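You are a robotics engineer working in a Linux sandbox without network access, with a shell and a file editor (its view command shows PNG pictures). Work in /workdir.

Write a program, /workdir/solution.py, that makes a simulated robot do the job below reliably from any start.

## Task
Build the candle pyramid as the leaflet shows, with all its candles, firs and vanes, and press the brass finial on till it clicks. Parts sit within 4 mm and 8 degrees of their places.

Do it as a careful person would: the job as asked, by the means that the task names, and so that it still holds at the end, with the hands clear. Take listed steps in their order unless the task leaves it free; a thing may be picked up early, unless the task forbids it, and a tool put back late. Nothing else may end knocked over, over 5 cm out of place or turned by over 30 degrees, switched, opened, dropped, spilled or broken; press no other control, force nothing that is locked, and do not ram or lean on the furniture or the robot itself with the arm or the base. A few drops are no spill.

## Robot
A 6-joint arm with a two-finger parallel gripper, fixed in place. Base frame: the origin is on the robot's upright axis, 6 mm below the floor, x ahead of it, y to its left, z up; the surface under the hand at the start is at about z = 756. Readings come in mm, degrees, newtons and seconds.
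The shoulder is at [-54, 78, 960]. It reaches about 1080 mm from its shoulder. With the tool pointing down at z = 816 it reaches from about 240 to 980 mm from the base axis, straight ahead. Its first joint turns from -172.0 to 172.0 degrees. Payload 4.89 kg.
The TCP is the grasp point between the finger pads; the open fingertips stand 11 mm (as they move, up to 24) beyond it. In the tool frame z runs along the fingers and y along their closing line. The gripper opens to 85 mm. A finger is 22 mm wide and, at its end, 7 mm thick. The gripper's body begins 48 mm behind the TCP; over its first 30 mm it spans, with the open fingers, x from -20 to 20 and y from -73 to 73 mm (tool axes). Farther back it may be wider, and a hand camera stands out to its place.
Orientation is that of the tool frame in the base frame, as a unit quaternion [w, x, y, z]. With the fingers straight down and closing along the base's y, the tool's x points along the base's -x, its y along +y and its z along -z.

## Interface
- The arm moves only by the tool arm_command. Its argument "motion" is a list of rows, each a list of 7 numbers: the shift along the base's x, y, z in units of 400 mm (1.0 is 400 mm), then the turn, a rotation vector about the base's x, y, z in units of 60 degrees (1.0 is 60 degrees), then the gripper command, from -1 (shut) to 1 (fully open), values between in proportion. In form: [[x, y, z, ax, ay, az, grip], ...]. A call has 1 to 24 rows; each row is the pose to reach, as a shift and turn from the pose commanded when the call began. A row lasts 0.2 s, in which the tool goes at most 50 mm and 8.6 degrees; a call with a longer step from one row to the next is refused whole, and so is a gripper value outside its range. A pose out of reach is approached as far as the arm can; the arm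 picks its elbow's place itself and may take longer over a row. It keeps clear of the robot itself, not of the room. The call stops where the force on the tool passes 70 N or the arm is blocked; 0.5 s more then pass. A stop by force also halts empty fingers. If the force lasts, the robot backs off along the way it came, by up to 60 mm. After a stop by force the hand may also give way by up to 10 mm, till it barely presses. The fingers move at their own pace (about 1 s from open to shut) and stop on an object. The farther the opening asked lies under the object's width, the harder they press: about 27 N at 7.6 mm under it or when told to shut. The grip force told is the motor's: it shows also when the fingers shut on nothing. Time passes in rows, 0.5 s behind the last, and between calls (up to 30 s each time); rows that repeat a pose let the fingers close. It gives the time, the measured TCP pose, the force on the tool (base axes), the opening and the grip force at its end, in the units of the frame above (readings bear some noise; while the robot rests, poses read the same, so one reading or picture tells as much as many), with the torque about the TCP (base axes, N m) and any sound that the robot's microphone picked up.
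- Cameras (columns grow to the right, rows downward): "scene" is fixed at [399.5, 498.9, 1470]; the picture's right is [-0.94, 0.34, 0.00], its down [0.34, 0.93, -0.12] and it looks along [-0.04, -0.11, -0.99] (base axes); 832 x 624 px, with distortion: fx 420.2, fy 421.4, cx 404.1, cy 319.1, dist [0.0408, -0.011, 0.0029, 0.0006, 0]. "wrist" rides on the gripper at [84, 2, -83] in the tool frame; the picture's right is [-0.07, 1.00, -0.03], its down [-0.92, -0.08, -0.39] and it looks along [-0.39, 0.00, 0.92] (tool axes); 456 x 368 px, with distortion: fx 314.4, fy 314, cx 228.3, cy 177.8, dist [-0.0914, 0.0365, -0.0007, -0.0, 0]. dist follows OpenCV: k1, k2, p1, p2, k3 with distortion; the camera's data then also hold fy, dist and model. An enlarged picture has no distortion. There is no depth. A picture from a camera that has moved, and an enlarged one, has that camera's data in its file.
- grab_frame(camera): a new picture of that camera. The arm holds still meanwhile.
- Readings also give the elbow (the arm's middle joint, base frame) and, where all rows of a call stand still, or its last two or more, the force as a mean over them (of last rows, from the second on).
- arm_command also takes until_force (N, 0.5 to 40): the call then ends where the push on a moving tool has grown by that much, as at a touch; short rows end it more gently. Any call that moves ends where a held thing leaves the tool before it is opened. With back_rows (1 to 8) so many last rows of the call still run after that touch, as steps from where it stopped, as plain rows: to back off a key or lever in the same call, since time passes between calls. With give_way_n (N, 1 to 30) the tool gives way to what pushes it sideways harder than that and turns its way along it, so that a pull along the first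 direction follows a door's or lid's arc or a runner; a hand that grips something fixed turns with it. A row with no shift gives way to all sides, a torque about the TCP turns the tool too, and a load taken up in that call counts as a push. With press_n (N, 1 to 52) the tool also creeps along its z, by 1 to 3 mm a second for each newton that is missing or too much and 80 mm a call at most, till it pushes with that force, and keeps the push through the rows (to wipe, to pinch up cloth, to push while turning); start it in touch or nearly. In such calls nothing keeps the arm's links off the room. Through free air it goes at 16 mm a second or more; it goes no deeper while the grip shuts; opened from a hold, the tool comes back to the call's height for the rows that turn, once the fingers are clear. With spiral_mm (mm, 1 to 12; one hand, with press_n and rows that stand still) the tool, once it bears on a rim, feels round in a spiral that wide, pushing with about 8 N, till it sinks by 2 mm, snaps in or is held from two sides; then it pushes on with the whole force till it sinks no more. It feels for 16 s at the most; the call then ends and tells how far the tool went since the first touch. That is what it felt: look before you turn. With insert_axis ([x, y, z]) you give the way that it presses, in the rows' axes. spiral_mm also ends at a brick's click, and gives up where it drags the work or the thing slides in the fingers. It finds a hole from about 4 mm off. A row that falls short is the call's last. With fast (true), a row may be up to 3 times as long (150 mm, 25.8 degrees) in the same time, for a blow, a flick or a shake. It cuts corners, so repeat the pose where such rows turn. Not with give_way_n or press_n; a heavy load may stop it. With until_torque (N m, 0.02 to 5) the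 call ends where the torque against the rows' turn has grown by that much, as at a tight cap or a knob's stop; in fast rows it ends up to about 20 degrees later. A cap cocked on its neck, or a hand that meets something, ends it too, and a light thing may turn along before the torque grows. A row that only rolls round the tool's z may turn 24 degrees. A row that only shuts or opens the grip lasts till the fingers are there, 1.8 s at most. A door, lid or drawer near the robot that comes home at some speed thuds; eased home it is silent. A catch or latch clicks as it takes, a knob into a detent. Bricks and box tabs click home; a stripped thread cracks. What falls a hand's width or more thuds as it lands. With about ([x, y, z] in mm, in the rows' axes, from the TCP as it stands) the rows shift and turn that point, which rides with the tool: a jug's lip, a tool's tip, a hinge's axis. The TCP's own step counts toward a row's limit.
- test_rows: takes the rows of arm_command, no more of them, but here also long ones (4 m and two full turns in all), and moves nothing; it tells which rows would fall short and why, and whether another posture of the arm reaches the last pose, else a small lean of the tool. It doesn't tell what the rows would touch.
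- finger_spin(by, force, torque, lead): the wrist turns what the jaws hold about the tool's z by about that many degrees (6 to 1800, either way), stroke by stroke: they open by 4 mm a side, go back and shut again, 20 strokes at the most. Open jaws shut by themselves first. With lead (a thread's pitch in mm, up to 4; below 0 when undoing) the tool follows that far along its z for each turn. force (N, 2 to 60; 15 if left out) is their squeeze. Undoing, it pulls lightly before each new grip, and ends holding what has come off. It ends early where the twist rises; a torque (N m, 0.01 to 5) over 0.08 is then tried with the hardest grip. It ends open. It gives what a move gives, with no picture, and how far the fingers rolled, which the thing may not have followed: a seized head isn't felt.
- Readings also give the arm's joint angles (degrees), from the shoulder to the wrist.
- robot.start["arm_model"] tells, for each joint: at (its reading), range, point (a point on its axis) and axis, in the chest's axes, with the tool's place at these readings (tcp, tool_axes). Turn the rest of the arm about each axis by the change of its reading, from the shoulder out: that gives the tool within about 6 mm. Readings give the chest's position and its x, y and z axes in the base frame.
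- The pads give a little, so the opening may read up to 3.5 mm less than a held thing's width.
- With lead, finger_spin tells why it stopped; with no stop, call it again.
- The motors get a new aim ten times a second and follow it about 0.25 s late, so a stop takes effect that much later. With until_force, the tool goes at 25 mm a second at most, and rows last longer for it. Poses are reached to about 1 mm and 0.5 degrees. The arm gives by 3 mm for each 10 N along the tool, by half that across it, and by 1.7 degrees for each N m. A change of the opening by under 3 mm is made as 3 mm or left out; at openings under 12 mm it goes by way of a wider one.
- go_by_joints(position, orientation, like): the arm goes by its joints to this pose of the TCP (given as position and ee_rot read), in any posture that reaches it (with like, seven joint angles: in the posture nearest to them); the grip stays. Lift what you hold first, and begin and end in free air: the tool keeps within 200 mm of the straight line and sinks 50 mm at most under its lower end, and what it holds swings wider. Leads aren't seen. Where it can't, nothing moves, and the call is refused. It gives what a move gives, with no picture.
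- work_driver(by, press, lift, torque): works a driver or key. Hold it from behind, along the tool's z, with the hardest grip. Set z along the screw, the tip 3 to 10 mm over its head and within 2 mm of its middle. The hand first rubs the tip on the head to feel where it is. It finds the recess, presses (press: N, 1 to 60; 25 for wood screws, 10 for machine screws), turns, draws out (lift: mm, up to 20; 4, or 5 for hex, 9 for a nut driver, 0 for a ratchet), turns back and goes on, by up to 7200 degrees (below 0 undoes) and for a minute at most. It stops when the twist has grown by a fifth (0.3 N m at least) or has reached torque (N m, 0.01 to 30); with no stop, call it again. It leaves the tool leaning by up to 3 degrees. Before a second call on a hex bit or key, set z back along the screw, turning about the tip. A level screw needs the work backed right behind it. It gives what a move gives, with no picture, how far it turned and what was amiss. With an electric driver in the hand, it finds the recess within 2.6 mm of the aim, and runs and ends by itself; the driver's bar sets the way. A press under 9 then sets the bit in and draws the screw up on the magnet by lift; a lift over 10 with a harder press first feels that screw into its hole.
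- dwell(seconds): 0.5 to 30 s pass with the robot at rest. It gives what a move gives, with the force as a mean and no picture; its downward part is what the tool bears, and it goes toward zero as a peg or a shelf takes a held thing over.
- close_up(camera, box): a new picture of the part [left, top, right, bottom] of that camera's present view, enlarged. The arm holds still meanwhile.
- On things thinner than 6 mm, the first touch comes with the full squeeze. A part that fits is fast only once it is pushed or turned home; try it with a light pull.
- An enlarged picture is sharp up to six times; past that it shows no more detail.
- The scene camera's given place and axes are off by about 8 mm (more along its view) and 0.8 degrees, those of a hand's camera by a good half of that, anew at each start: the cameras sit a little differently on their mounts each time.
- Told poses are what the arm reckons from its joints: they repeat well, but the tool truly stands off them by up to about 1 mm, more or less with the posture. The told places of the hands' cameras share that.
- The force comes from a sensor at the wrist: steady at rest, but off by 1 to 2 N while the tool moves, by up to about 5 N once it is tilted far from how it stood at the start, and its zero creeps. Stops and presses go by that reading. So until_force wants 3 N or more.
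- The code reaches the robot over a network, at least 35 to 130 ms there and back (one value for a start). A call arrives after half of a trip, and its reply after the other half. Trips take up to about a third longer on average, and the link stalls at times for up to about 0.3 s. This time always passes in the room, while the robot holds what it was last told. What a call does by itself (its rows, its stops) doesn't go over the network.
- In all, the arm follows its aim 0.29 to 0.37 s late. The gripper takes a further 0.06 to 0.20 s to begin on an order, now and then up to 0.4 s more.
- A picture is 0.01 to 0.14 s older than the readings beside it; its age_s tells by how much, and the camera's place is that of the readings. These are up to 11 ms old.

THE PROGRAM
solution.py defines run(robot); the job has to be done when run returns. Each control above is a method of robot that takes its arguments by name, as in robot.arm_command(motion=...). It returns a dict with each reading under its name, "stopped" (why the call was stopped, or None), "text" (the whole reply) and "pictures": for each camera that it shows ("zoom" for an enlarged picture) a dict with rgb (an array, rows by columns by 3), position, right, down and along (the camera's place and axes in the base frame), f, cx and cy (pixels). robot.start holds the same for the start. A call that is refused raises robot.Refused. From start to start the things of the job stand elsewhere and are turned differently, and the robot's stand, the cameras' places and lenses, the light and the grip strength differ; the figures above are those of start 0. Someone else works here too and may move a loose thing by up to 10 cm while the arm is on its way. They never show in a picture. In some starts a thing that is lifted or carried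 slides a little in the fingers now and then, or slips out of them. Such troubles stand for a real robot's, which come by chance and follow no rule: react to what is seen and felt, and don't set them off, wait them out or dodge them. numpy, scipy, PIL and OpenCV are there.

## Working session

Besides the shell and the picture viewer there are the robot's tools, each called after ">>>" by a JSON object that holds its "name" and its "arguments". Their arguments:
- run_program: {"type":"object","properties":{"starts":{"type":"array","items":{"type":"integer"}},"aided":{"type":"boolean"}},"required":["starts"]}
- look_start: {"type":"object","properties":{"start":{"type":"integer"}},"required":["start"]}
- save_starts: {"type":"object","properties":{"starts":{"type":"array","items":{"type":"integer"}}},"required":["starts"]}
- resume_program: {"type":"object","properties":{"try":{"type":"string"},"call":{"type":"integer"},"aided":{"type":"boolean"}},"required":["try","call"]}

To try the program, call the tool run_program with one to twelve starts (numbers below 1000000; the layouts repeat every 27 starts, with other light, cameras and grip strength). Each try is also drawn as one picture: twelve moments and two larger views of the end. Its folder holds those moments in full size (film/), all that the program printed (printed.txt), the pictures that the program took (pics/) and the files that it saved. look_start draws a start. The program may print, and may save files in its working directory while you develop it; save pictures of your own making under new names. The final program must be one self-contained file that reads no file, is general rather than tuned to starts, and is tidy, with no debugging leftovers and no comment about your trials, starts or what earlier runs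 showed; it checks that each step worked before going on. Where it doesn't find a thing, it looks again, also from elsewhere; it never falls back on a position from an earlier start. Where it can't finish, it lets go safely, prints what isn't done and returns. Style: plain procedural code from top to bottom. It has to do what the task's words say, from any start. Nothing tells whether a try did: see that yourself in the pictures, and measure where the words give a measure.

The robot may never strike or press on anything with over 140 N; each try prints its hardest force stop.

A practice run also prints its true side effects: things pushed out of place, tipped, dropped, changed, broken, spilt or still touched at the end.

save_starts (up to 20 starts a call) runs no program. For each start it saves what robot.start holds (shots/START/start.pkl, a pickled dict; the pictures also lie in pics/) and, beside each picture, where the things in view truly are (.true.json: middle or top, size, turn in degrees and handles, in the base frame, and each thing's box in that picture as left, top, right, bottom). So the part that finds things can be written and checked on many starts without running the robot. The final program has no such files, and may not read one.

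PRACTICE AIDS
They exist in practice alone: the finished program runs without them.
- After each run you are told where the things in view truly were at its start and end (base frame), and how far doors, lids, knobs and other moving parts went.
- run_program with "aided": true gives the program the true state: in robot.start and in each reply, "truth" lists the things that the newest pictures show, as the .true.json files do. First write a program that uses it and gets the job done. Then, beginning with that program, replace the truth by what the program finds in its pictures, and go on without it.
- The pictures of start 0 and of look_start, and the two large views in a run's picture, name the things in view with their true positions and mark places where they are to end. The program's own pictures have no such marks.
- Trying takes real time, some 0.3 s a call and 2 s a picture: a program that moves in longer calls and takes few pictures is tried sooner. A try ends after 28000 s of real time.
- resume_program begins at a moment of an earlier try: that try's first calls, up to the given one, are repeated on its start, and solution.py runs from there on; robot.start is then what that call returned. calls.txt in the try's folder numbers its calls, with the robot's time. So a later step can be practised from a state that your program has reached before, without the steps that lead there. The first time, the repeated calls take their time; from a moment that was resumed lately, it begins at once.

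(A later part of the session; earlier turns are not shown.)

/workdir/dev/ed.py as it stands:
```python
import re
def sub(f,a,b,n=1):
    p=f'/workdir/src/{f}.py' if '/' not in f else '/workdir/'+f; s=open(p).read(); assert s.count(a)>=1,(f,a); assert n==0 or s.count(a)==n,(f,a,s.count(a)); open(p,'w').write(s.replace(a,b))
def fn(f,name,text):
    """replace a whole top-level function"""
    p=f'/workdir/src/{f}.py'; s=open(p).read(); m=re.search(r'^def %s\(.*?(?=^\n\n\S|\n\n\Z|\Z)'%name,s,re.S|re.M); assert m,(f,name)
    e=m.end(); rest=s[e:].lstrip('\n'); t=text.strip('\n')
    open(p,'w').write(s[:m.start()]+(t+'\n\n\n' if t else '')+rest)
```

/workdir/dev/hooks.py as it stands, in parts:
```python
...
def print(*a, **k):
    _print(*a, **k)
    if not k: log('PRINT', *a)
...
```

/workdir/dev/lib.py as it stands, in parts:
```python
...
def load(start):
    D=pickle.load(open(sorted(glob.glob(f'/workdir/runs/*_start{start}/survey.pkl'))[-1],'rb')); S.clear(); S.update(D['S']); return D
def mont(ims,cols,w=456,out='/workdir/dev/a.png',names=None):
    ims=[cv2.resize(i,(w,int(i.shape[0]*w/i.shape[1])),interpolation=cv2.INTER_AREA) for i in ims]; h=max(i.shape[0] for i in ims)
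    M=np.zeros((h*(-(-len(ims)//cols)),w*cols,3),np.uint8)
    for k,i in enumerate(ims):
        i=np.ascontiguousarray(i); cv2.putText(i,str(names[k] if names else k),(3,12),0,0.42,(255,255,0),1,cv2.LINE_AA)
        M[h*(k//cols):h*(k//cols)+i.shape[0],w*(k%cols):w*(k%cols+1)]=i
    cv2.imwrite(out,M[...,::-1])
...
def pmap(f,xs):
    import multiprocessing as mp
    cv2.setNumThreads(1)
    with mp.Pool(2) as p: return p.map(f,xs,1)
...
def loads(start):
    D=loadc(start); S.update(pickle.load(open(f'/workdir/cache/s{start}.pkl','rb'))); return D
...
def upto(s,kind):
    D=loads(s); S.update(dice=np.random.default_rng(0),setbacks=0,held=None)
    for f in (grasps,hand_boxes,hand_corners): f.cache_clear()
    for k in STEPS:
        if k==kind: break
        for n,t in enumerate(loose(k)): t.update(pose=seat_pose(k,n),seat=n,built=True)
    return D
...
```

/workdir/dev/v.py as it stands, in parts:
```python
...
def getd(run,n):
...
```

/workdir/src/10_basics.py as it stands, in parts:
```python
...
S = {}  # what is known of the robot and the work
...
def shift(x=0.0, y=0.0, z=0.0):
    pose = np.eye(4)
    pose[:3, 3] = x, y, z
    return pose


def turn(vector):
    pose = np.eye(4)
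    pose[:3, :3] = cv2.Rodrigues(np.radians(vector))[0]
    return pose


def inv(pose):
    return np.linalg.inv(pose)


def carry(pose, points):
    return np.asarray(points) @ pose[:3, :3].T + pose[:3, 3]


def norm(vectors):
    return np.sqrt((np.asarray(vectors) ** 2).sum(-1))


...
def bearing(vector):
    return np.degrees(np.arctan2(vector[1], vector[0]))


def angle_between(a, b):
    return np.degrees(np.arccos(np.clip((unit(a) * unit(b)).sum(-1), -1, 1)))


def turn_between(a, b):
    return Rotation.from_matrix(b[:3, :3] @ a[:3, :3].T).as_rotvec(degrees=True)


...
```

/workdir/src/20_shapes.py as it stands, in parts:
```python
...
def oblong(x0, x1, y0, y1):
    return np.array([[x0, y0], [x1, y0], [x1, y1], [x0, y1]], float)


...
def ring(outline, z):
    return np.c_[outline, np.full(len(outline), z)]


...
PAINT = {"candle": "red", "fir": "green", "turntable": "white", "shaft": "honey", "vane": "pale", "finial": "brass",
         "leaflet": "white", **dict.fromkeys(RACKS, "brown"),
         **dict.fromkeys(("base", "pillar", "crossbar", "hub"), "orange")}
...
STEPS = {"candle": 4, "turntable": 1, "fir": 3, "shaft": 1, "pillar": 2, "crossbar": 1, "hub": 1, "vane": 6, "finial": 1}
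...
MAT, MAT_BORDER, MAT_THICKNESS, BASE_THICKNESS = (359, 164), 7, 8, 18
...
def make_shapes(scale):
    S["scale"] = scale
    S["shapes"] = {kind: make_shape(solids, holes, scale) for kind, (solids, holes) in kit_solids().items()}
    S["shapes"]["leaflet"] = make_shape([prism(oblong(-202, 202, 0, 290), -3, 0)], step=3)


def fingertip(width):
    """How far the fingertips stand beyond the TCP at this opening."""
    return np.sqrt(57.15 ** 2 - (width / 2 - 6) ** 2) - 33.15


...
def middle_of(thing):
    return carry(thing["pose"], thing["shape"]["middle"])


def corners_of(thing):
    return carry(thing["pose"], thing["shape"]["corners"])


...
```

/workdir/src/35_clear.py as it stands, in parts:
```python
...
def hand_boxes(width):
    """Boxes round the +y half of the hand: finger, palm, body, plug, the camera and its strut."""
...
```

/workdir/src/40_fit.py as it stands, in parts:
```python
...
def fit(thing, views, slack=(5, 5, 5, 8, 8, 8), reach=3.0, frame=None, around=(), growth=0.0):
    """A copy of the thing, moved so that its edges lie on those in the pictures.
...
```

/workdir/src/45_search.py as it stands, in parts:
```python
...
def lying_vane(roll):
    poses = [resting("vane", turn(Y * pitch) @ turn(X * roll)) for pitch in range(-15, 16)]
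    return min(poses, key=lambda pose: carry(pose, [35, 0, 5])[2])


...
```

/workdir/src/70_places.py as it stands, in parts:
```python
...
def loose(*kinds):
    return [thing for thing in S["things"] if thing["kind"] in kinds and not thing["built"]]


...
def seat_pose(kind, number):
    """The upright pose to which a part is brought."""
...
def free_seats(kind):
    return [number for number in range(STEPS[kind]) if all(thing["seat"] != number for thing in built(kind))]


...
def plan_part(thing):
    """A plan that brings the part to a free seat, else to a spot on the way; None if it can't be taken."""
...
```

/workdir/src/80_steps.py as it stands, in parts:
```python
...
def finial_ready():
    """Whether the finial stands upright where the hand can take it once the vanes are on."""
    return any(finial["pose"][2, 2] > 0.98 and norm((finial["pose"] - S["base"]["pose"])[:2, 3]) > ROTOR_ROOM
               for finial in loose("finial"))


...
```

```bash
cd /workdir && grep -B6 -A8 "#75 hold" runs/015_start136/log.txt | cut -c1-200; grep -B5 -A4 "#35 hold" runs/015_start139/log.txt | cut -c1-200;  export OMP_NUM_THREADS=1 && python3 dev/v.py 015_start136 3 600 75 76 015_start139 35 015_start155 142 015_start153 9 015_start149 119
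```

```text
[708|985|c504] #72 fit finial 2 d[-0.47 -0.01  0.09] r[ 2.  -1.7 -0.1] s0.81 m1.35 n101 tilt91.2 z9.5
[708|987|c504] plan finial [-137. -107.    9.] cost 143 w 17.0 lean 36 seat None tip [ 0.   0.  14.2]
[719|995|c508] #73 fit finial 1 d[ 0.54 -0.4  -0.02] r[0.  0.  0.2] s0.79 m1.32 n53 tilt91.2 z9.5
[720|996|c509]   mv {'until_force': 6} [320.9 491.  794.2] e [ 0.  -0.1 -0.2] F [-0.3 -0.6  0.6] T [0.14, 0.0, 0.01] w 23.1  
[723|998|c510]   mv {'until_force': 5} [321.  491.2 778.2] e [ 0.  -0.1 -0.2] F [ 0.5 -0.1  0.1] T [0.04, 0.05, -0.06] w 23.1  
[727|1007|c513] #74 hold d[-0.25  0.2  -0.13] r[-0.2  0.1  0. ] s0.74 | slid d[-1.95  0.09  2.31] r[-0.1 -1.3  0. ] s0.74  m0.92
[732|1017|c515] #75 hold d[ 0.12 -0.08  0.09] r[ 0.3 -0.   0.7] s0.22 | slid d[ 1.7   0.07 -2.81] r[  0.9 -25.3   1.7] s0.54 SLID d[ 1.7   0.07 -2.81] r[  0.9 -25.3   1.7] s0.54 m0.72
[734|1021|c516]   mv {'until_force': 4} [350.6 490.1 784.4] e [-0.8  0.6 14.3] F [-0.2  2.9 -1.9] T [-0.26, 0.17, 0.41] w 16.3 stopped in row 7: the force on the tool changed by as much a 
[744|1036|c522] #76 fit finial 2 d[  7.68   1.31 -13.57] r[-0.7 12.2  3.1] s0.72 m1.16 n104 tilt0.2 z-0.5
[744|1036|c522] ===== crossbar
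[758|1053|c528] #77 fit crossbar 2 d[ 0.04 -0.01 -0.19] r[-0.2 -0.7 -0. ] s0.84 m0.84 n104 tilt0.2 z-0.2
[758|1057|c528] plan crossbar [297.  89.   6.] cost 12 w 24.4 lean 10 seat 0 tip [0.2 0.  4.5]
[765|1062|c531] #78 fit crossbar 1 d[-0.01 -0.16  0.02] r[-0.  0. -0.] s0.81 m0.81 n57 tilt0.2 z-0.1
[767|1063|c532]   mv {'until_force': 6} [781.2 624.1 794.3] e [-0.3 -0.4  0.1] F [-0.7 -0.2  0.2] T [0.0, -0.1, 0.0] w 30.3  
[770|1065|c533]   mv {'until_force': 5} [781.3 624.2 778.2] e [-0.1 -0.3  0. ] F [-0.5  0.2  0.5] T [-0.04, -0.05, 0.0] w 30.3  
[340|524|c236] #32 fit turntable 1 d[-0.24  0.    0.02] r[-0.   0.1 -0. ] s0.87 m0.87 n51 tilt0.1 z-0.0
[342|525|c237]   mv {'until_force': 6} [475.6 438.4 806.4] e [-0.1  0.3 -0.8] F [ 0.  -0.1  0.4] T [0.0, 0.02, 0.01] w 27.3  
[344|527|c238]   mv {'until_force': 5} [475.7 438.3 791.8] e [-0.   0.1  0.6] F [ 0.1 -0.1  0.6] T [0.0, 0.02, 0.03] w 27.3  
[348|536|c241] #33 hold d[-0.02 -0.04  0.09] r[-0.1 -0.  -0.1] s0.91 | slid d[-0.03 -0.04  0.12] r[-0.1 -0.1 -0.1] s0.91  m0.91
[352|541|c245] #34 fit base 2 d[-0.44 -0.13 -0.05] r[-0.  0. -0.] s0.43 m0.32 n79 tilt0.0 z17.7
[353|544|c247] #35 hold d[ 0.04 -0.49  0.08] r[-1.4 -0.1 -0.5] s0.28 | slid d[ 0.   -0.21  7.8 ] r[ 0.4  0.2 -1. ] s0.90 SLID d[ 0.   -0.21  7.8 ] r[ 0.4  0.2 -1. ] s0.90 m0.90
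[355|545|c248]   mv {'until_force': 5} [564.9 572.6 833.5] e [ 0.3  0.1 -0.1] F [ 0.  -0.2  0. ] T [0.02, 0.02, 0.03] w 19.2  
[357|548|c250]   mv  [565.1 572.5 829.1] e [ 0.4  0.  -0.7] F [ 0.  -0.3  0.2] T [0.04, 0.0, 0.02] w 19.2  
[358|549|c251]   mv  [564.9 572.9 828.2] e [ 0.2  0.4 -0.2] F [ 0.3 -0.4  0. ] T [0.05, 0.06, 0.01] w 19.2  
[359|550|c252]   mv  [565.  572.6 827.1] e [0.3 0.1 0.1] F [-0.2  0.  -0.3] T [-0.01, -0.01, 0.01] w 19.2  
```

View /workdir/dev/a.png

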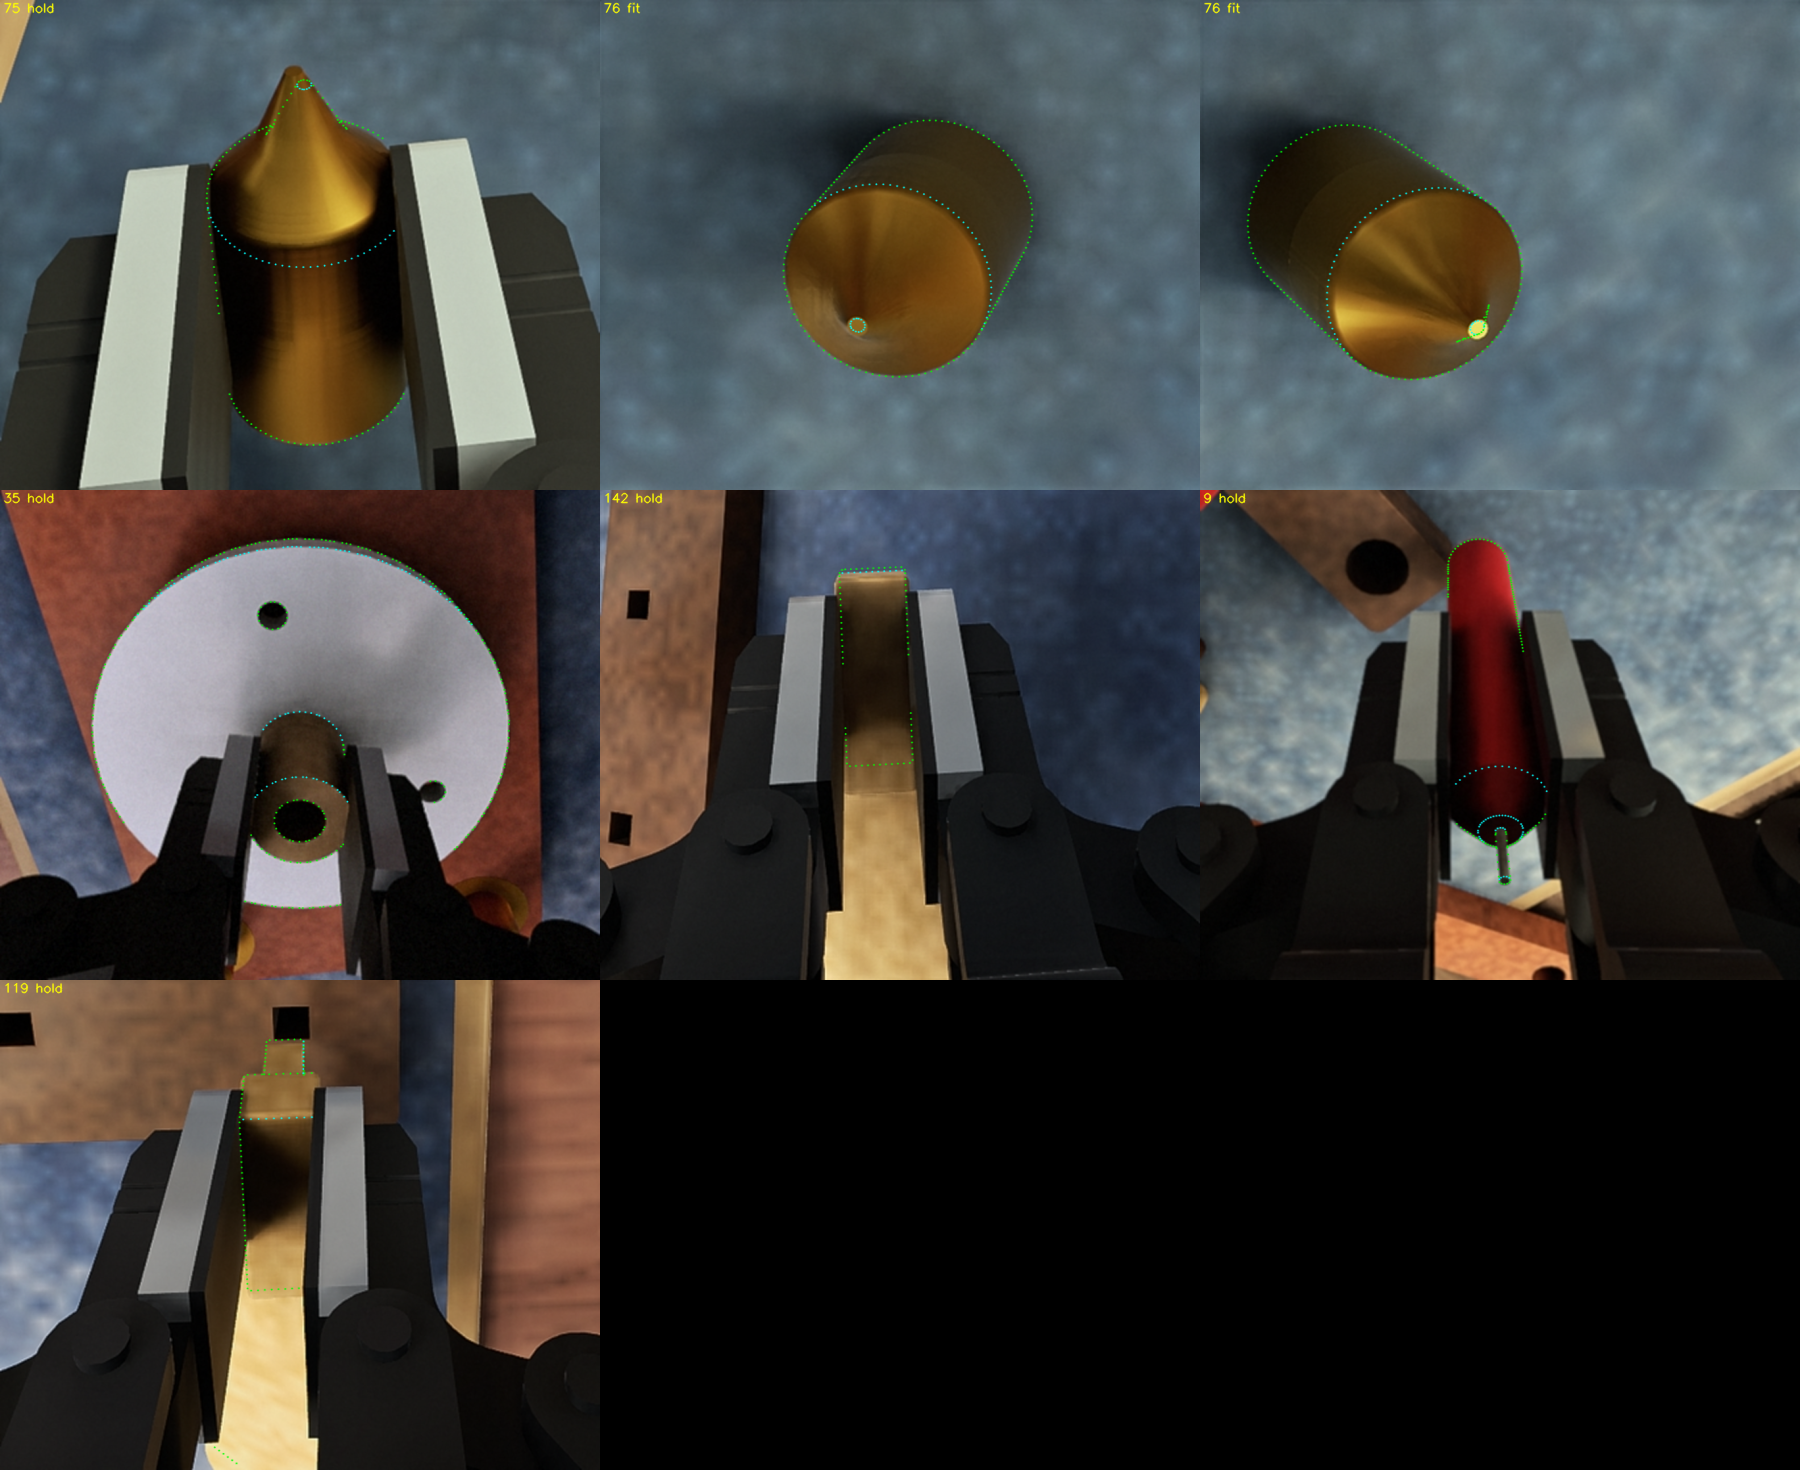

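```bash
cd /workdir && export OMP_NUM_THREADS=1 && cat > dev/x.py <<'E'
exec(open('/workdir/dev/v.py').read())
def delta(a, b, R=np.eye(3)): return f"d{(middle_of(b)-middle_of(a))@R} r{(turn_between(a['pose'], b['pose'])@R).round(1)} s{b['support']:.2f}"
for a in sys.argv[1:]:
    run,k=a.split(':'); d=getd(run,k); v=d['views'][0]; t=d['before']; tool=v['tool']; R=tool[:3,:3]
    print(a,t['kind'],'gravity',-R[2])
    frame=shift(*carry(tool,Z*(fingertip(v['width'])-8))); frame[:3,:3]=R
    out=[]
    for x in range(-9,10,3):
      for z in range(-3,16,3):
        for p in (-20,-10,0,10,20):
            st=frame@shift(x,0,z)@turn(Y*p)@inv(frame)@t['pose']
            f=fit(dict(t,pose=st),[v],(3,.5,3,1,6,1),3,frame,d['around']); out.append(f)
    seen=[]
    for f in sorted(out,key=lambda f:-f['support']):
        if all(norm(middle_of(f)-middle_of(g))>1.5 for g in seen): seen.append(f); print('  ',delta(t,f,R),'n%.0f'%f['shown'])
        if len(seen)>5: break
E
python3 dev/x.py 015_start136:74 015_start136:75 015_start136:5 012_start113:166 012_start113:169
```

```text
015_start136:74 finial gravity [ 0.59 -0.01  0.81]
   d[-0.85  0.17  0.69] r[-0.1 -0.3  0. ] s0.75 n49
   d[-1.73  0.11  2.04] r[-0.1 -1.4  0. ] s0.75 n49
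   d[-2.75  0.04  3.53] r[-0.  -2.3  0. ] s0.72 n49
   d[ 0.22  0.28 -0.92] r[-0.1  1.   0.2] s0.67 n50
   d[-4.7  -0.1   6.59] r[ 0.1 -5.   0. ] s0.67 n49
   d[-3.82 -0.05  5.27] r[ 0. -4. -0.] s0.62 n51
015_start136:75 finial gravity [-0.82  0.    0.58]
   d[-0.9  -0.45  1.41] r[  0.3 -33.    0.4] s0.81 n51
   d[-0.16 -0.19  0.01] r[  0.2 -29.4   1.3] s0.62 n51
   d[-2.75 -0.5   4.53] r[  0.5 -32.3   0. ] s0.47 n51
   d[-3.62 -0.6   6.02] r[  0.5 -30.3   0.2] s0.43 n51
   d[-10.85  -0.3   -3.7 ] r[ 0.  -0.8  0. ] s0.43 n54
   d[-9.82 -0.23 -5.11] r[-0. -3. -0.] s0.41 n54
015_start136:5 candle gravity [ 0. -0.  1.]
   d[ 0.15 -0.17  1.9 ] r[-0.1  0.1 -0. ] s0.77 n50
   d[-1.46 -0.25  3.76] r[-0.1  1.3 -0. ] s0.74 n51
   d[-2.54 -0.32  4.99] r[-0.1  2.1  0.1] s0.70 n50
   d[-4.48 -0.42  7.15] r[-0.1  3.5  0.2] s0.62 n51
   d[-7.41 -0.44  0.23] r[-0.6 16.2  0.3] s0.60 n53
   d[-6.15 -0.52  9.02] r[-0.1  4.8  0.3] s0.58 n51
012_start113:166 vane gravity [0.   0.02 1.  ]
   d[2.9  0.26 3.13] r[-0.3 13.8 -0.2] s0.60 n53
   d[1.85 0.32 4.29] r[-0.3 13.3 -0.2] s0.55 n54
   d[ -3.81   0.77 -25.2 ] r[  0.  -32.2  -0.1] s0.46 n54
   d[0.66 0.31 5.65] r[-0.4 12.9 -0.1] s0.46 n51
   d[-2.06 -0.25  3.07] r[ 0.2 18.6  0.2] s0.44 n51
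   d[ -9.32   0.73 -13.17] r[ -0.  -13.5  -0.2] s0.42 n52
012_start113:169 vane gravity [0.25 0.03 0.97]
   d[ -9.53   1.2  -11.54] r[ -0.1 -38.4  -1.1] s0.40 n56
   d[-10.35   1.32 -10.23] r[ -0.2 -38.3  -1.1] s0.40 n56
   d[ -6.38   0.7  -16.66] r[  0.  -38.5  -0.6] s0.39 n55
   d[ -3.58   0.39 -21.18] r[  0.1 -38.6  -0.3] s0.39 n56
   d[ -5.37   0.6  -18.28] r[  0.1 -38.6  -0.6] s0.38 n55
   d[ -4.43   0.44 -19.81] r[  0.  -38.6  -0.3] s0.37 n55
```

```bash
cd /workdir && export OMP_NUM_THREADS=1 && cat > dev/t_plan.py <<'E'
exec(open('/workdir/dev/lib.py').read())
def step(kind):
    for t in sorted(loose(kind), key=lambda part: (part.get("tries", 0), abs(part["pose"][2, 2]))):
        p=plan_part(t)
        if p: break
    t['tries']=t.get('tries',0)+1
    if not p: return 'NONE,'
    l=angle_between((t['pose']@p['grasp'])[:3,2],-Z)
    if 'spot' in p: t['pose']=p['spot']
    else: t.update(pose=seat_pose(kind,p['seat']),seat=p['seat'],built=True)
    return f"{p['cost']:.0f}"+(f"/{l:.0f}" if l>7 else '')+','
def one(s):
    D=loads(s); S.update(dice=np.random.default_rng(0),setbacks=0,held=None); msg=f'{s}({s%27})'; t0=time.time()
    for f in (grasps,hand_boxes,hand_corners): f.cache_clear()
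    for kind in STEPS:
        if kind=='crossbar':
            msg+=' F:'
            for _ in range(3):
                if not finial_ready() and not msg.endswith('NONE,'): msg+=step('finial')
        msg+=' '+kind[:3]+':'
        for _ in range(STEPS[kind]+3):
            if loose(kind) and not msg.endswith('NONE,'): msg+=step(kind)
        for t in loose(kind): n=free_seats(kind)[0]; t.update(pose=seat_pose(kind,n),seat=n,built=True); msg+='!'
    return msg+f' t{time.time()-t0:.0f}'
if sys.argv[0].endswith('t_plan.py'): print('\n'.join(pmap(one,[int(a) for a in sys.argv[1:]] or range(108,135))))
E
time python3 dev/t_plan.py; cat dev/ortho.py; ls cache | head -70 | tr '\n' ' '
```

```text
import pickle,numpy as np,cv2
from PIL import Image
from scipy.spatial.transform import Rotation as Ro
D=pickle.load(open('runs/005_start0/log.pkl','rb')); L=D['log']; cR=D['cR']
L6=pickle.load(open('runs/006_start0/log.pkl','rb'))['log']
x=np.array([0.66,0.3,-0.43,-2.91,4.04,2.76])
def rect(p,c,yaw,a,b,k,step=10):
    R0=np.c_[p['right'],p['down'],p['along']]; R=R0@Ro.from_rotvec(x[:3]/100).as_matrix(); C=p['position']+R0@cR.T@x[3:]
    U,V=np.meshgrid(np.arange(-a,a,1/k),-np.arange(-b,b,1/k))
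    X=(Ro.from_euler('z',yaw,degrees=True).apply(np.c_[U.ravel(),V.ravel(),0*U.ravel()]*0.94)+c-C)@R
    u=(X[:,0]/X[:,2]*p['f']+p['cx']).reshape(U.shape); v=(X[:,1]/X[:,2]*p['f']+p['cy']).reshape(U.shape)
    im=cv2.remap(p['rgb'],u.astype('f'),v.astype('f'),cv2.INTER_CUBIC); o=im.copy()
    for z in range(-a,a,step):
        cv2.line(o,(int((z+a)*k),0),(int((z+a)*k),9999),(0,255,0))
        for q in (o,im): cv2.putText(q,str(z),(int((z+a)*k)+1,12),0,.4,(255,255,0))
    for y in range(-b,b,step):
        cv2.line(o,(0,int((y+b)*k)),(9999,int((y+b)*k)),(0,255,0))
        for q in (o,im): cv2.putText(q,str(-y),(1,int((y+b)*k)-1),0,.4,(255,255,0))
    return cv2.addWeighted(im,.7,o,.3,0)
def stack(rows):
    rows=[np.hstack([np.pad(i,((0,max(j.shape[0] for j in r)-i.shape[0]),(0,0),(0,0))) for i in r]) for r in rows]; w=max(r.shape[1] for r in rows)
    return np.vstack([np.pad(r,((0,0),(0,w-r.shape[1]),(0,0))) for r in rows])
if __name__=='__main__':
  Image.fromarray(stack([[rect(L[13],[552,432,780.7],-13,140,90,5),rect(L[58],[535,257,779],120,40,40,5)],[rect(L[28],[416,277,772],-107,60,60,5),rect(L[61],[284,342,786],167,60,40,8)]])).save('dev/a.png')
c108.pkl c109.pkl c110.pkl c111.pkl c112.pkl c113.pkl c114.pkl c115.pkl c116.pkl c117.pkl c118.pkl c119.pkl c120.pkl c121.pkl c122.pkl c123.pkl c124.pkl c125.pkl c126.pkl c127.pkl c128.pkl c129.pkl c130.pkl c131.pkl c132.pkl c133.pkl c134.pkl s108.pkl s109.pkl s110.pkl s111.pkl s112.pkl s113.pkl s114.pkl s115.pkl s116.pkl s117.pkl s118.pkl s119.pkl s120.pkl s121.pkl s122.pkl s123.pkl s124.pkl s125.pkl s126.pkl s127.pkl s128.pkl s129.pkl s130.pkl s131.pkl s132.pkl s133.pkl s134.pkl multiprocessing.pool.RemoteTraceback: 
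"""
Traceback (most recent call last):
  File "/workdir/dev/t_plan.py", line 19, in one
    if not finial_ready() and not msg.endswith('NONE,'): msg+=step('finial')
                                                              ~~~~^^^^^^^^^^
  File "/workdir/dev/t_plan.py", line 6, in step
    t['tries']=t.get('tries',0)+1
               ^
UnboundLocalError: cannot access local variable 't' where it is not associated with a value
"""

The above exception was the direct cause of the following exception:

Traceback (most recent call last):
  File "/workdir/dev/t_plan.py", line 25, in <module>
    if sys.argv[0].endswith('t_plan.py'): print('\n'.join(pmap(one,[int(a) for a in sys.argv[1:]] or range(108,135))))
                                                          ~~~~^^^^^^^^^^^^^^^^^^^^^^^^^^^^^^^^^^^^^^^^^^^^^^^^^^^^^^
  File "<string>", line 19, in pmap
UnboundLocalError: cannot access local variable 't' where it is not associated with a value

real	7m1.686s
user	13m31.963s
sys	0m0.426s
```

```bash
cd /workdir && export OMP_NUM_THREADS=1 && python3 - <<'E'
exec(open('dev/ed.py').read())
sub('dev/t_plan.py',"def step(kind):\n","def step(kind):\n    if not loose(kind): return 'missing NONE,'\n")
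sub('dev/t_plan.py',"    return msg+f' t{time.time()-t0:.0f}'","    print(msg+f' t{time.time()-t0:.0f}',flush=True)")
sub('dev/t_plan.py',"print('\\n'.join(pmap(one,[int(a) for a in sys.argv[1:]] or range(108,135))))","pmap(one,[int(a) for a in sys.argv[1:]] or range(108,135))")
E
cat > dev/top.py <<'E'
"""top.py COLS start:kind ... -> top view diagram with reach rings"""
exec(open('/workdir/dev/lib.py').read())
def top(extra=(),k=1.0,hands=()):
    im=np.full((int(520*k),int(880*k),3),255,np.uint8); G=inv(S['ground'])
    px=lambda p:((carry(G,p)[...,:2]*[1,-1]+[440,300])*k).astype(np.int32)
    cv2.fillPoly(im,[px(carry(S['ground'],ring(oblong(-1,1,-1,1)*MAT*S['scale'],0)))],(200,215,240))
    for r,c in ((900,(0,160,0)),(950,(200,160,0)),(1000,(220,0,0)),(400,(0,160,0))):
        a=np.radians(np.arange(0,360,1)); cv2.polylines(im,[px(S['shoulder']+r*np.c_[np.cos(a),np.sin(a),0*a])],1,c,1,cv2.LINE_AA)
    col={'red':(220,0,0),'green':(0,140,0),'white':(235,235,235),'honey':(200,150,50),'pale':(230,210,150),'brass':(255,0,255),'brown':(130,90,70),'orange':(230,130,60)}
    for t in sorted(list(S['things'])+list(extra),key=lambda t:corners_of(t)[:,2].max()):
        h=cv2.convexHull(px(corners_of(t))); cv2.fillConvexPoly(im,h,col[PAINT[t['kind']]],cv2.LINE_AA); cv2.polylines(im,[h],1,(0,0,0),1,cv2.LINE_AA)
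    for tool,w in hands:
        for (lo,hi),s in itertools.product(hand_boxes(round(w)),(1,-1)):
            cv2.polylines(im,[cv2.convexHull(px(carry(tool,np.array(list(itertools.product(*zip(lo,hi))))*[1,s,1])))],1,(0,0,255),1,cv2.LINE_AA)
    return im
if sys.argv[0].endswith('top.py'):
    ims=[]
    for a in sys.argv[2:]:
        s,kind=a.split(':'); upto(int(s),kind); ims.append(top())
    mont(ims,int(sys.argv[1]),660,names=sys.argv[2:])
E
(python3 dev/t_plan.py > dev/plan.out 2>&1 &) ; python3 dev/top.py 3 126:crossbar 127:crossbar 129:crossbar 132:crossbar 133:crossbar 134:crossbar 128:crossbar 111:fir 121:crossbar 110:fir 114:fir 117:vane
```

```text
(no output)
```

View /workdir/dev/a.png

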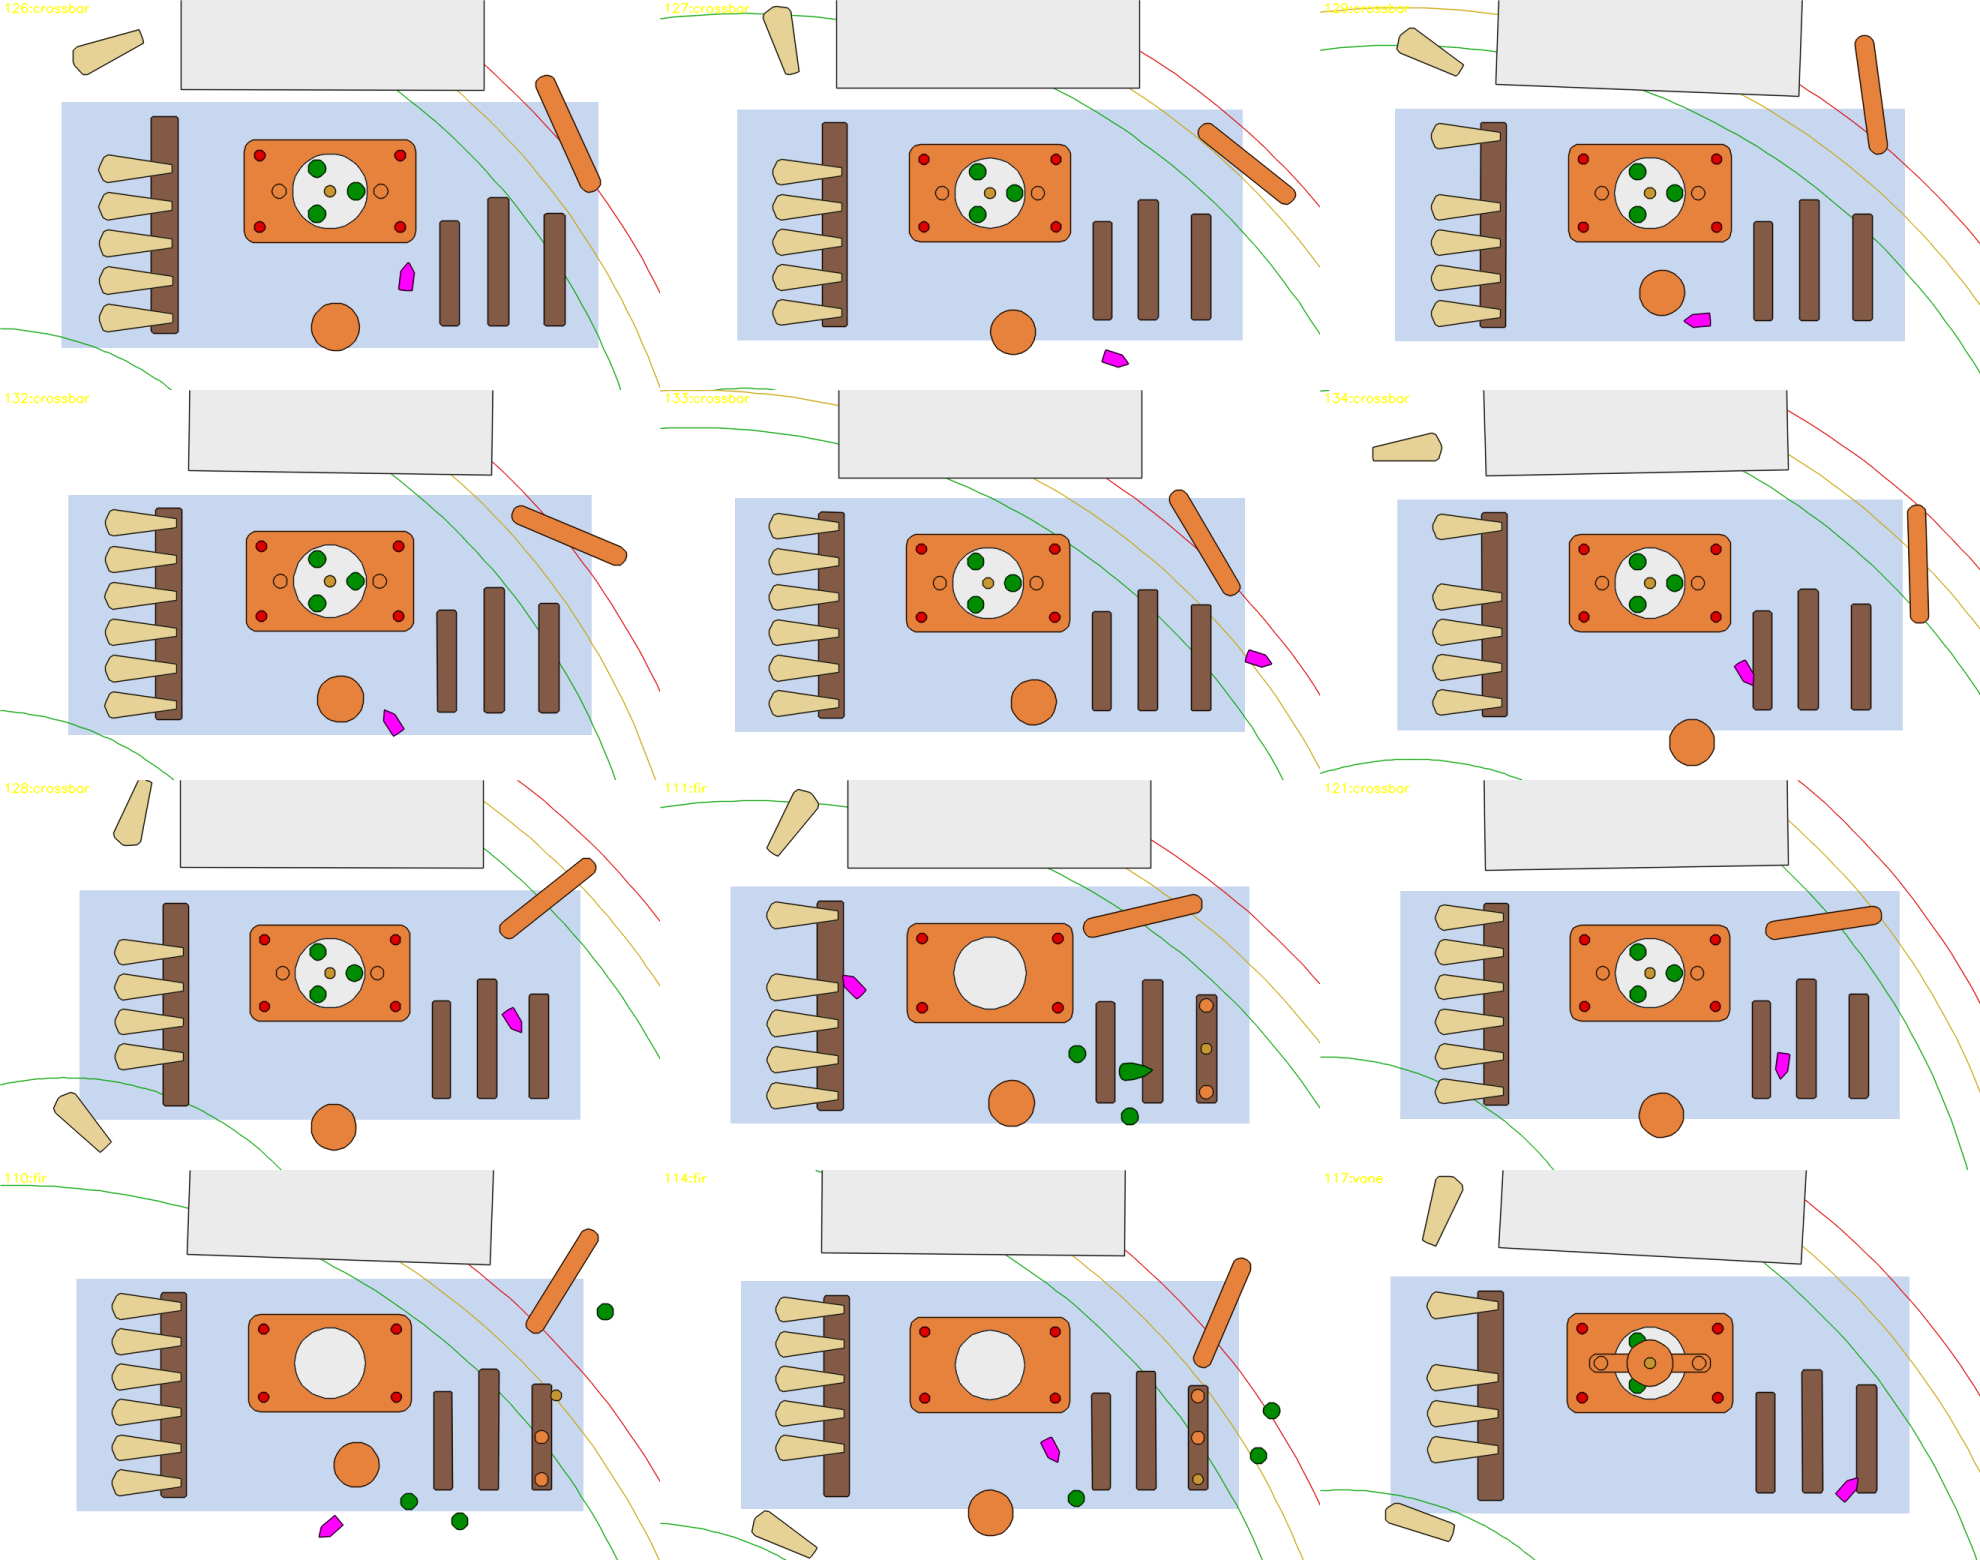

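```bash
cd /workdir && while pgrep -f t_plan.py >/dev/null; do sleep 5; done; sort dev/plan.out | sed 's/ can:[0-9,\/]*//; s/ hub:[0-9,\/]*//; s/ tur:[0-9,\/]*//'
```

```text
108(0) fir:11,13,13, sha:3, pil:5,5, F:missing NONE, cro:7, van:18/33,11,26,26,31/18,31/18, fin: t19
109(1) fir:11,11,11, sha:3, pil:5,5, F:125/7,142/40, cro:12/10, van:54/17,15,26,26,31/19,31/18, fin:9, t27
110(2) fir:11,11,NONE,! sha:9/10, pil:5,6, F:146/45, cro:131/30,6, van:11,11,26,26,31/18,31/18, fin:9, t35
111(3) fir:125/14,10,10,119/20,119/20,119/20,! sha:3, pil:5,5, F:140/10,139/50, cro:7, van:21/31,15,26,26,27,27, fin:9, t41
112(4) fir:12,18/11,10, sha:2, pil:9/10,5, F:139/46, cro:18/20, van:18/32,11,26,26,30/18,30/18, fin:9, t22
113(5) fir:11,10,11, sha:2, pil:5,5, F:113/15,139/50, cro:7, van:27/39,11,23,23,27/19,23, fin:8, t25
114(6) fir:18/11,30/20,11, sha:3, pil:10/10,6, F:140/48, cro:25/30, van:26/38,12,27,27,32/18,32/18, fin:9, t24
115(7) fir:11,16,11, sha:3, pil:5,5, F:121/13,142/35, cro:13/10, van:10,15,26,26,31/18,31/18, fin:9, t26
116(8) fir:17,11,11, sha:3, pil:5,5, F:112,142/35, cro:11/10, van:168/33,18/31,11,26,27,31/18,125/34,38/39, fin:9, t33
117(9) fir:10,10,10, sha:3, pil:5,5, F:134/7,106,106, cro:17/20, van:166/20,19/32,11,26,27,27,34/31, fin:112/10,138/50,9, t38
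118(10) fir:19/10,11,10, sha:6, pil:5,5, F:130,142/40, cro:22/20, van:10,11,26,26,30/18,30/18, fin:9, t26
119(11) fir:10,17/10,10, sha:2, pil:5,5, F:146/50, cro:8, van:173/46,10,11,24,25,28/18,172/44,172/44,172/44,! fin:8, t36
120(12) fir:12,11,11, sha:2, pil:5,5, F:140/50, cro:7, van:18/28,11,27,27,31/18,NONE,! fin:9, t71
121(13) fir:10,11,11, sha:2, pil:5,5, F:124/31,140/50, cro:8, van:11,12,27,27,32/18,32/18, fin:9, t26
122(14) fir:10,11,11, sha:3, pil:5,5, F:145/49, cro:8, van:18/32,11,26,27,31/18,32/18, fin:9, t22
123(15) fir:18/11,11,10, sha:2, pil:9/10,5, F:146/32, cro:28/30, van:10,15,25,25,28,29, fin:9, t23
124(16) fir:11,17,14, sha:2, pil:5,9/10, F:138/48, cro:22/30, van:21/32,21/31,23,24,26/19,23, fin:8, t24
125(17) fir:10,12,10, sha:2, pil:5,5, F:140/49, cro:9, van:41/49,11,25/18,29,26,26, fin:9, t21
126(18) fir:10,11,11, sha:7/10, pil:5,5, F:117/24,160/38, cro:155/25,13, van:21/30,9,21,22,22,22, fin:8, t36
127(19) fir:11,12,11, sha:2, pil:5,5, F:141/49, cro:156/18,6, van:18/31,15,26,27,31/18,32/18, fin:9, t32
128(20) fir:11,13,11, sha:3, pil:5,5, F:NONE, cro:8, van:176/34,176/46,11,12,26,26,126/30,39/39,125/31,! fin:NONE,! t34
129(21) fir:21/11,11,11, sha:3, pil:7,5, F:141/48, cro:141/41,6, van:18/31,15,26,26,31/19,31/19, fin:9, t33
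130(22) fir:14,12,10, sha:2, pil:5,5, F:138/49, cro:17/21, van:17/31,20/28,24,25,28/19,25, fin:8, t22
131(23) fir:21/11,11,11, sha:2, pil:5,5, F:113,142/50, cro:16/20, van:62/27,11,26,27,31/18,32/18, fin:9, t29
132(24) fir:25/20,10,10, sha:7/10, pil:5,5, F:159/45, cro:149/21,6, van:10,11,25,25,28/18,25, fin:8, t35
133(25) fir:13,11,11, sha:8/10, pil:6,5, F:137/12,142/40, cro:NONE,! van:10,15,26,26,30/18,31/18, fin:9, t32
134(26) fir:11,11,11, sha:2, pil:5,5, F:150/58, cro:163/21,6, van:53/17,15,26,27,31/18,32/18, fin:10, t34
```

```bash
cd /workdir && export OMP_NUM_THREADS=1 && cat > dev/x.py <<'E'
exec(open('/workdir/dev/lib.py').read())
for s in range(108,135):
    S.clear(); S.update(pickle.load(open(f'/workdir/cache/s{s}.pkl','rb'))); o=f'{s}({s%27})'
    for t in loose('vane'):
        P=inv(S['ground'])@t['pose']; roll=np.degrees(np.arctan2(P[2,1],P[2,2]))
        if abs(roll)>6: o+=f" | {P[:3,3].round()} roll {roll:.0f} pitch {np.degrees(np.arcsin(P[2,0])):.0f} yaw {bearing(P[:3,0]):.0f} m{t['merit']:.2f}"
    if '|' in o: print(o)
make_shapes(1.0)
for roll in range(-180,180,10):
    p=lying_vane(roll); print(roll,'%.1f'%carry(p,[35,0,5])[2],'%.0f'%np.degrees(np.arcsin(p[2,0])),end=' ; ')
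E
python3 dev/x.py; python3 dev/top.py 3 116:vane 119:vane 120:vane
```

```text
108(0) | [-290.  196.    3.] roll -32 pitch -9 yaw 73 m0.65
109(1) | [-315.  233.    3.] roll -31 pitch -9 yaw 26 m0.67
111(3) | [-288.  207.    4.] roll -31 pitch -9 yaw 55 m0.63
112(4) | [-255.  217.    3.] roll -31 pitch -9 yaw 96 m0.63
113(5) | [-299.  171.    4.] roll -31 pitch -9 yaw 96 m0.61
114(6) | [-239. -208.    4.] roll -30 pitch -9 yaw 149 m0.66
116(8) | [-261.  239.    4.] roll -30 pitch -9 yaw 165 m0.68 | [-268. -194.    2.] roll -43 pitch -6 yaw 156 m0.62
117(9) | [-293.  206.    3.] roll -31 pitch -9 yaw 70 m0.69 | [-268. -184.   -1.] roll -73 pitch 5 yaw 157 m0.62
119(11) | [-288.  273.    4.] roll -29 pitch -9 yaw -96 m0.72
120(12) | [-239.  193.    4.] roll -28 pitch -4 yaw -140 m0.66 | [-66. 193.  -4.] roll 19 pitch 8 yaw 2 m0.46
122(14) | [-284.  242.    3.] roll -31 pitch -9 yaw 73 m0.57
124(16) | [-332. -186.    5.] roll -30 pitch -5 yaw 33 m0.74 | [-260.  259.    3.] roll -29 pitch -9 yaw -138 m0.73
125(17) | [-273. -191.    3.] roll -31 pitch -8 yaw 169 m0.68
126(18) | [-255.  251.    3.] roll -29 pitch -7 yaw -159 m0.70
127(19) | [-264.  207.    4.] roll -30 pitch -9 yaw 104 m0.63
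128(20) | [-248.  296.    2.] roll -29 pitch -7 yaw -109 m0.59 | [-301. -186.    3.] roll -41 pitch -6 yaw 131 m0.59
129(21) | [-257.  208.    4.] roll -30 pitch -9 yaw 149 m0.67
130(22) | [-258. -200.    4.] roll -27 pitch -4 yaw 116 m0.65 | [-266.  183.    3.] roll -30 pitch -9 yaw 121 m0.63
131(23) | [-268.  254.    3.] roll -28 pitch -8 yaw -111 m0.71
134(26) | [-365.  214.    3.] roll -31 pitch -9 yaw 6 m0.66
-180 7.6 3 ; -170 9.3 5 ; -160 10.8 6 ; -150 12.0 7 ; -140 12.9 7 ; -130 13.1 8 ; -120 13.2 8 ; -110 13.1 8 ; -100 12.6 8 ; -90 11.4 8 ; -80 11.4 7 ; -70 10.9 4 ; -60 11.0 1 ; -50 11.1 -3 ; -40 10.3 -6 ; -30 10.2 -8 ; -20 10.9 -8 ; -10 12.3 -6 ; 0 13.4 -4 ; 10 14.6 -2 ; 20 15.5 0 ; 30 16.2 2 ; 40 16.3 4 ; 50 15.5 5 ; 60 14.9 7 ; 70 13.3 8 ; 80 12.6 8 ; 90 11.4 8 ; 100 11.4 7 ; 110 10.6 5 ; 120 9.7 3 ; 130 8.4 1 ; 140 7.5 -2 ; 150 6.9 -5 ; 160 6.5 -3 ; 170 6.6 1 ; 
```

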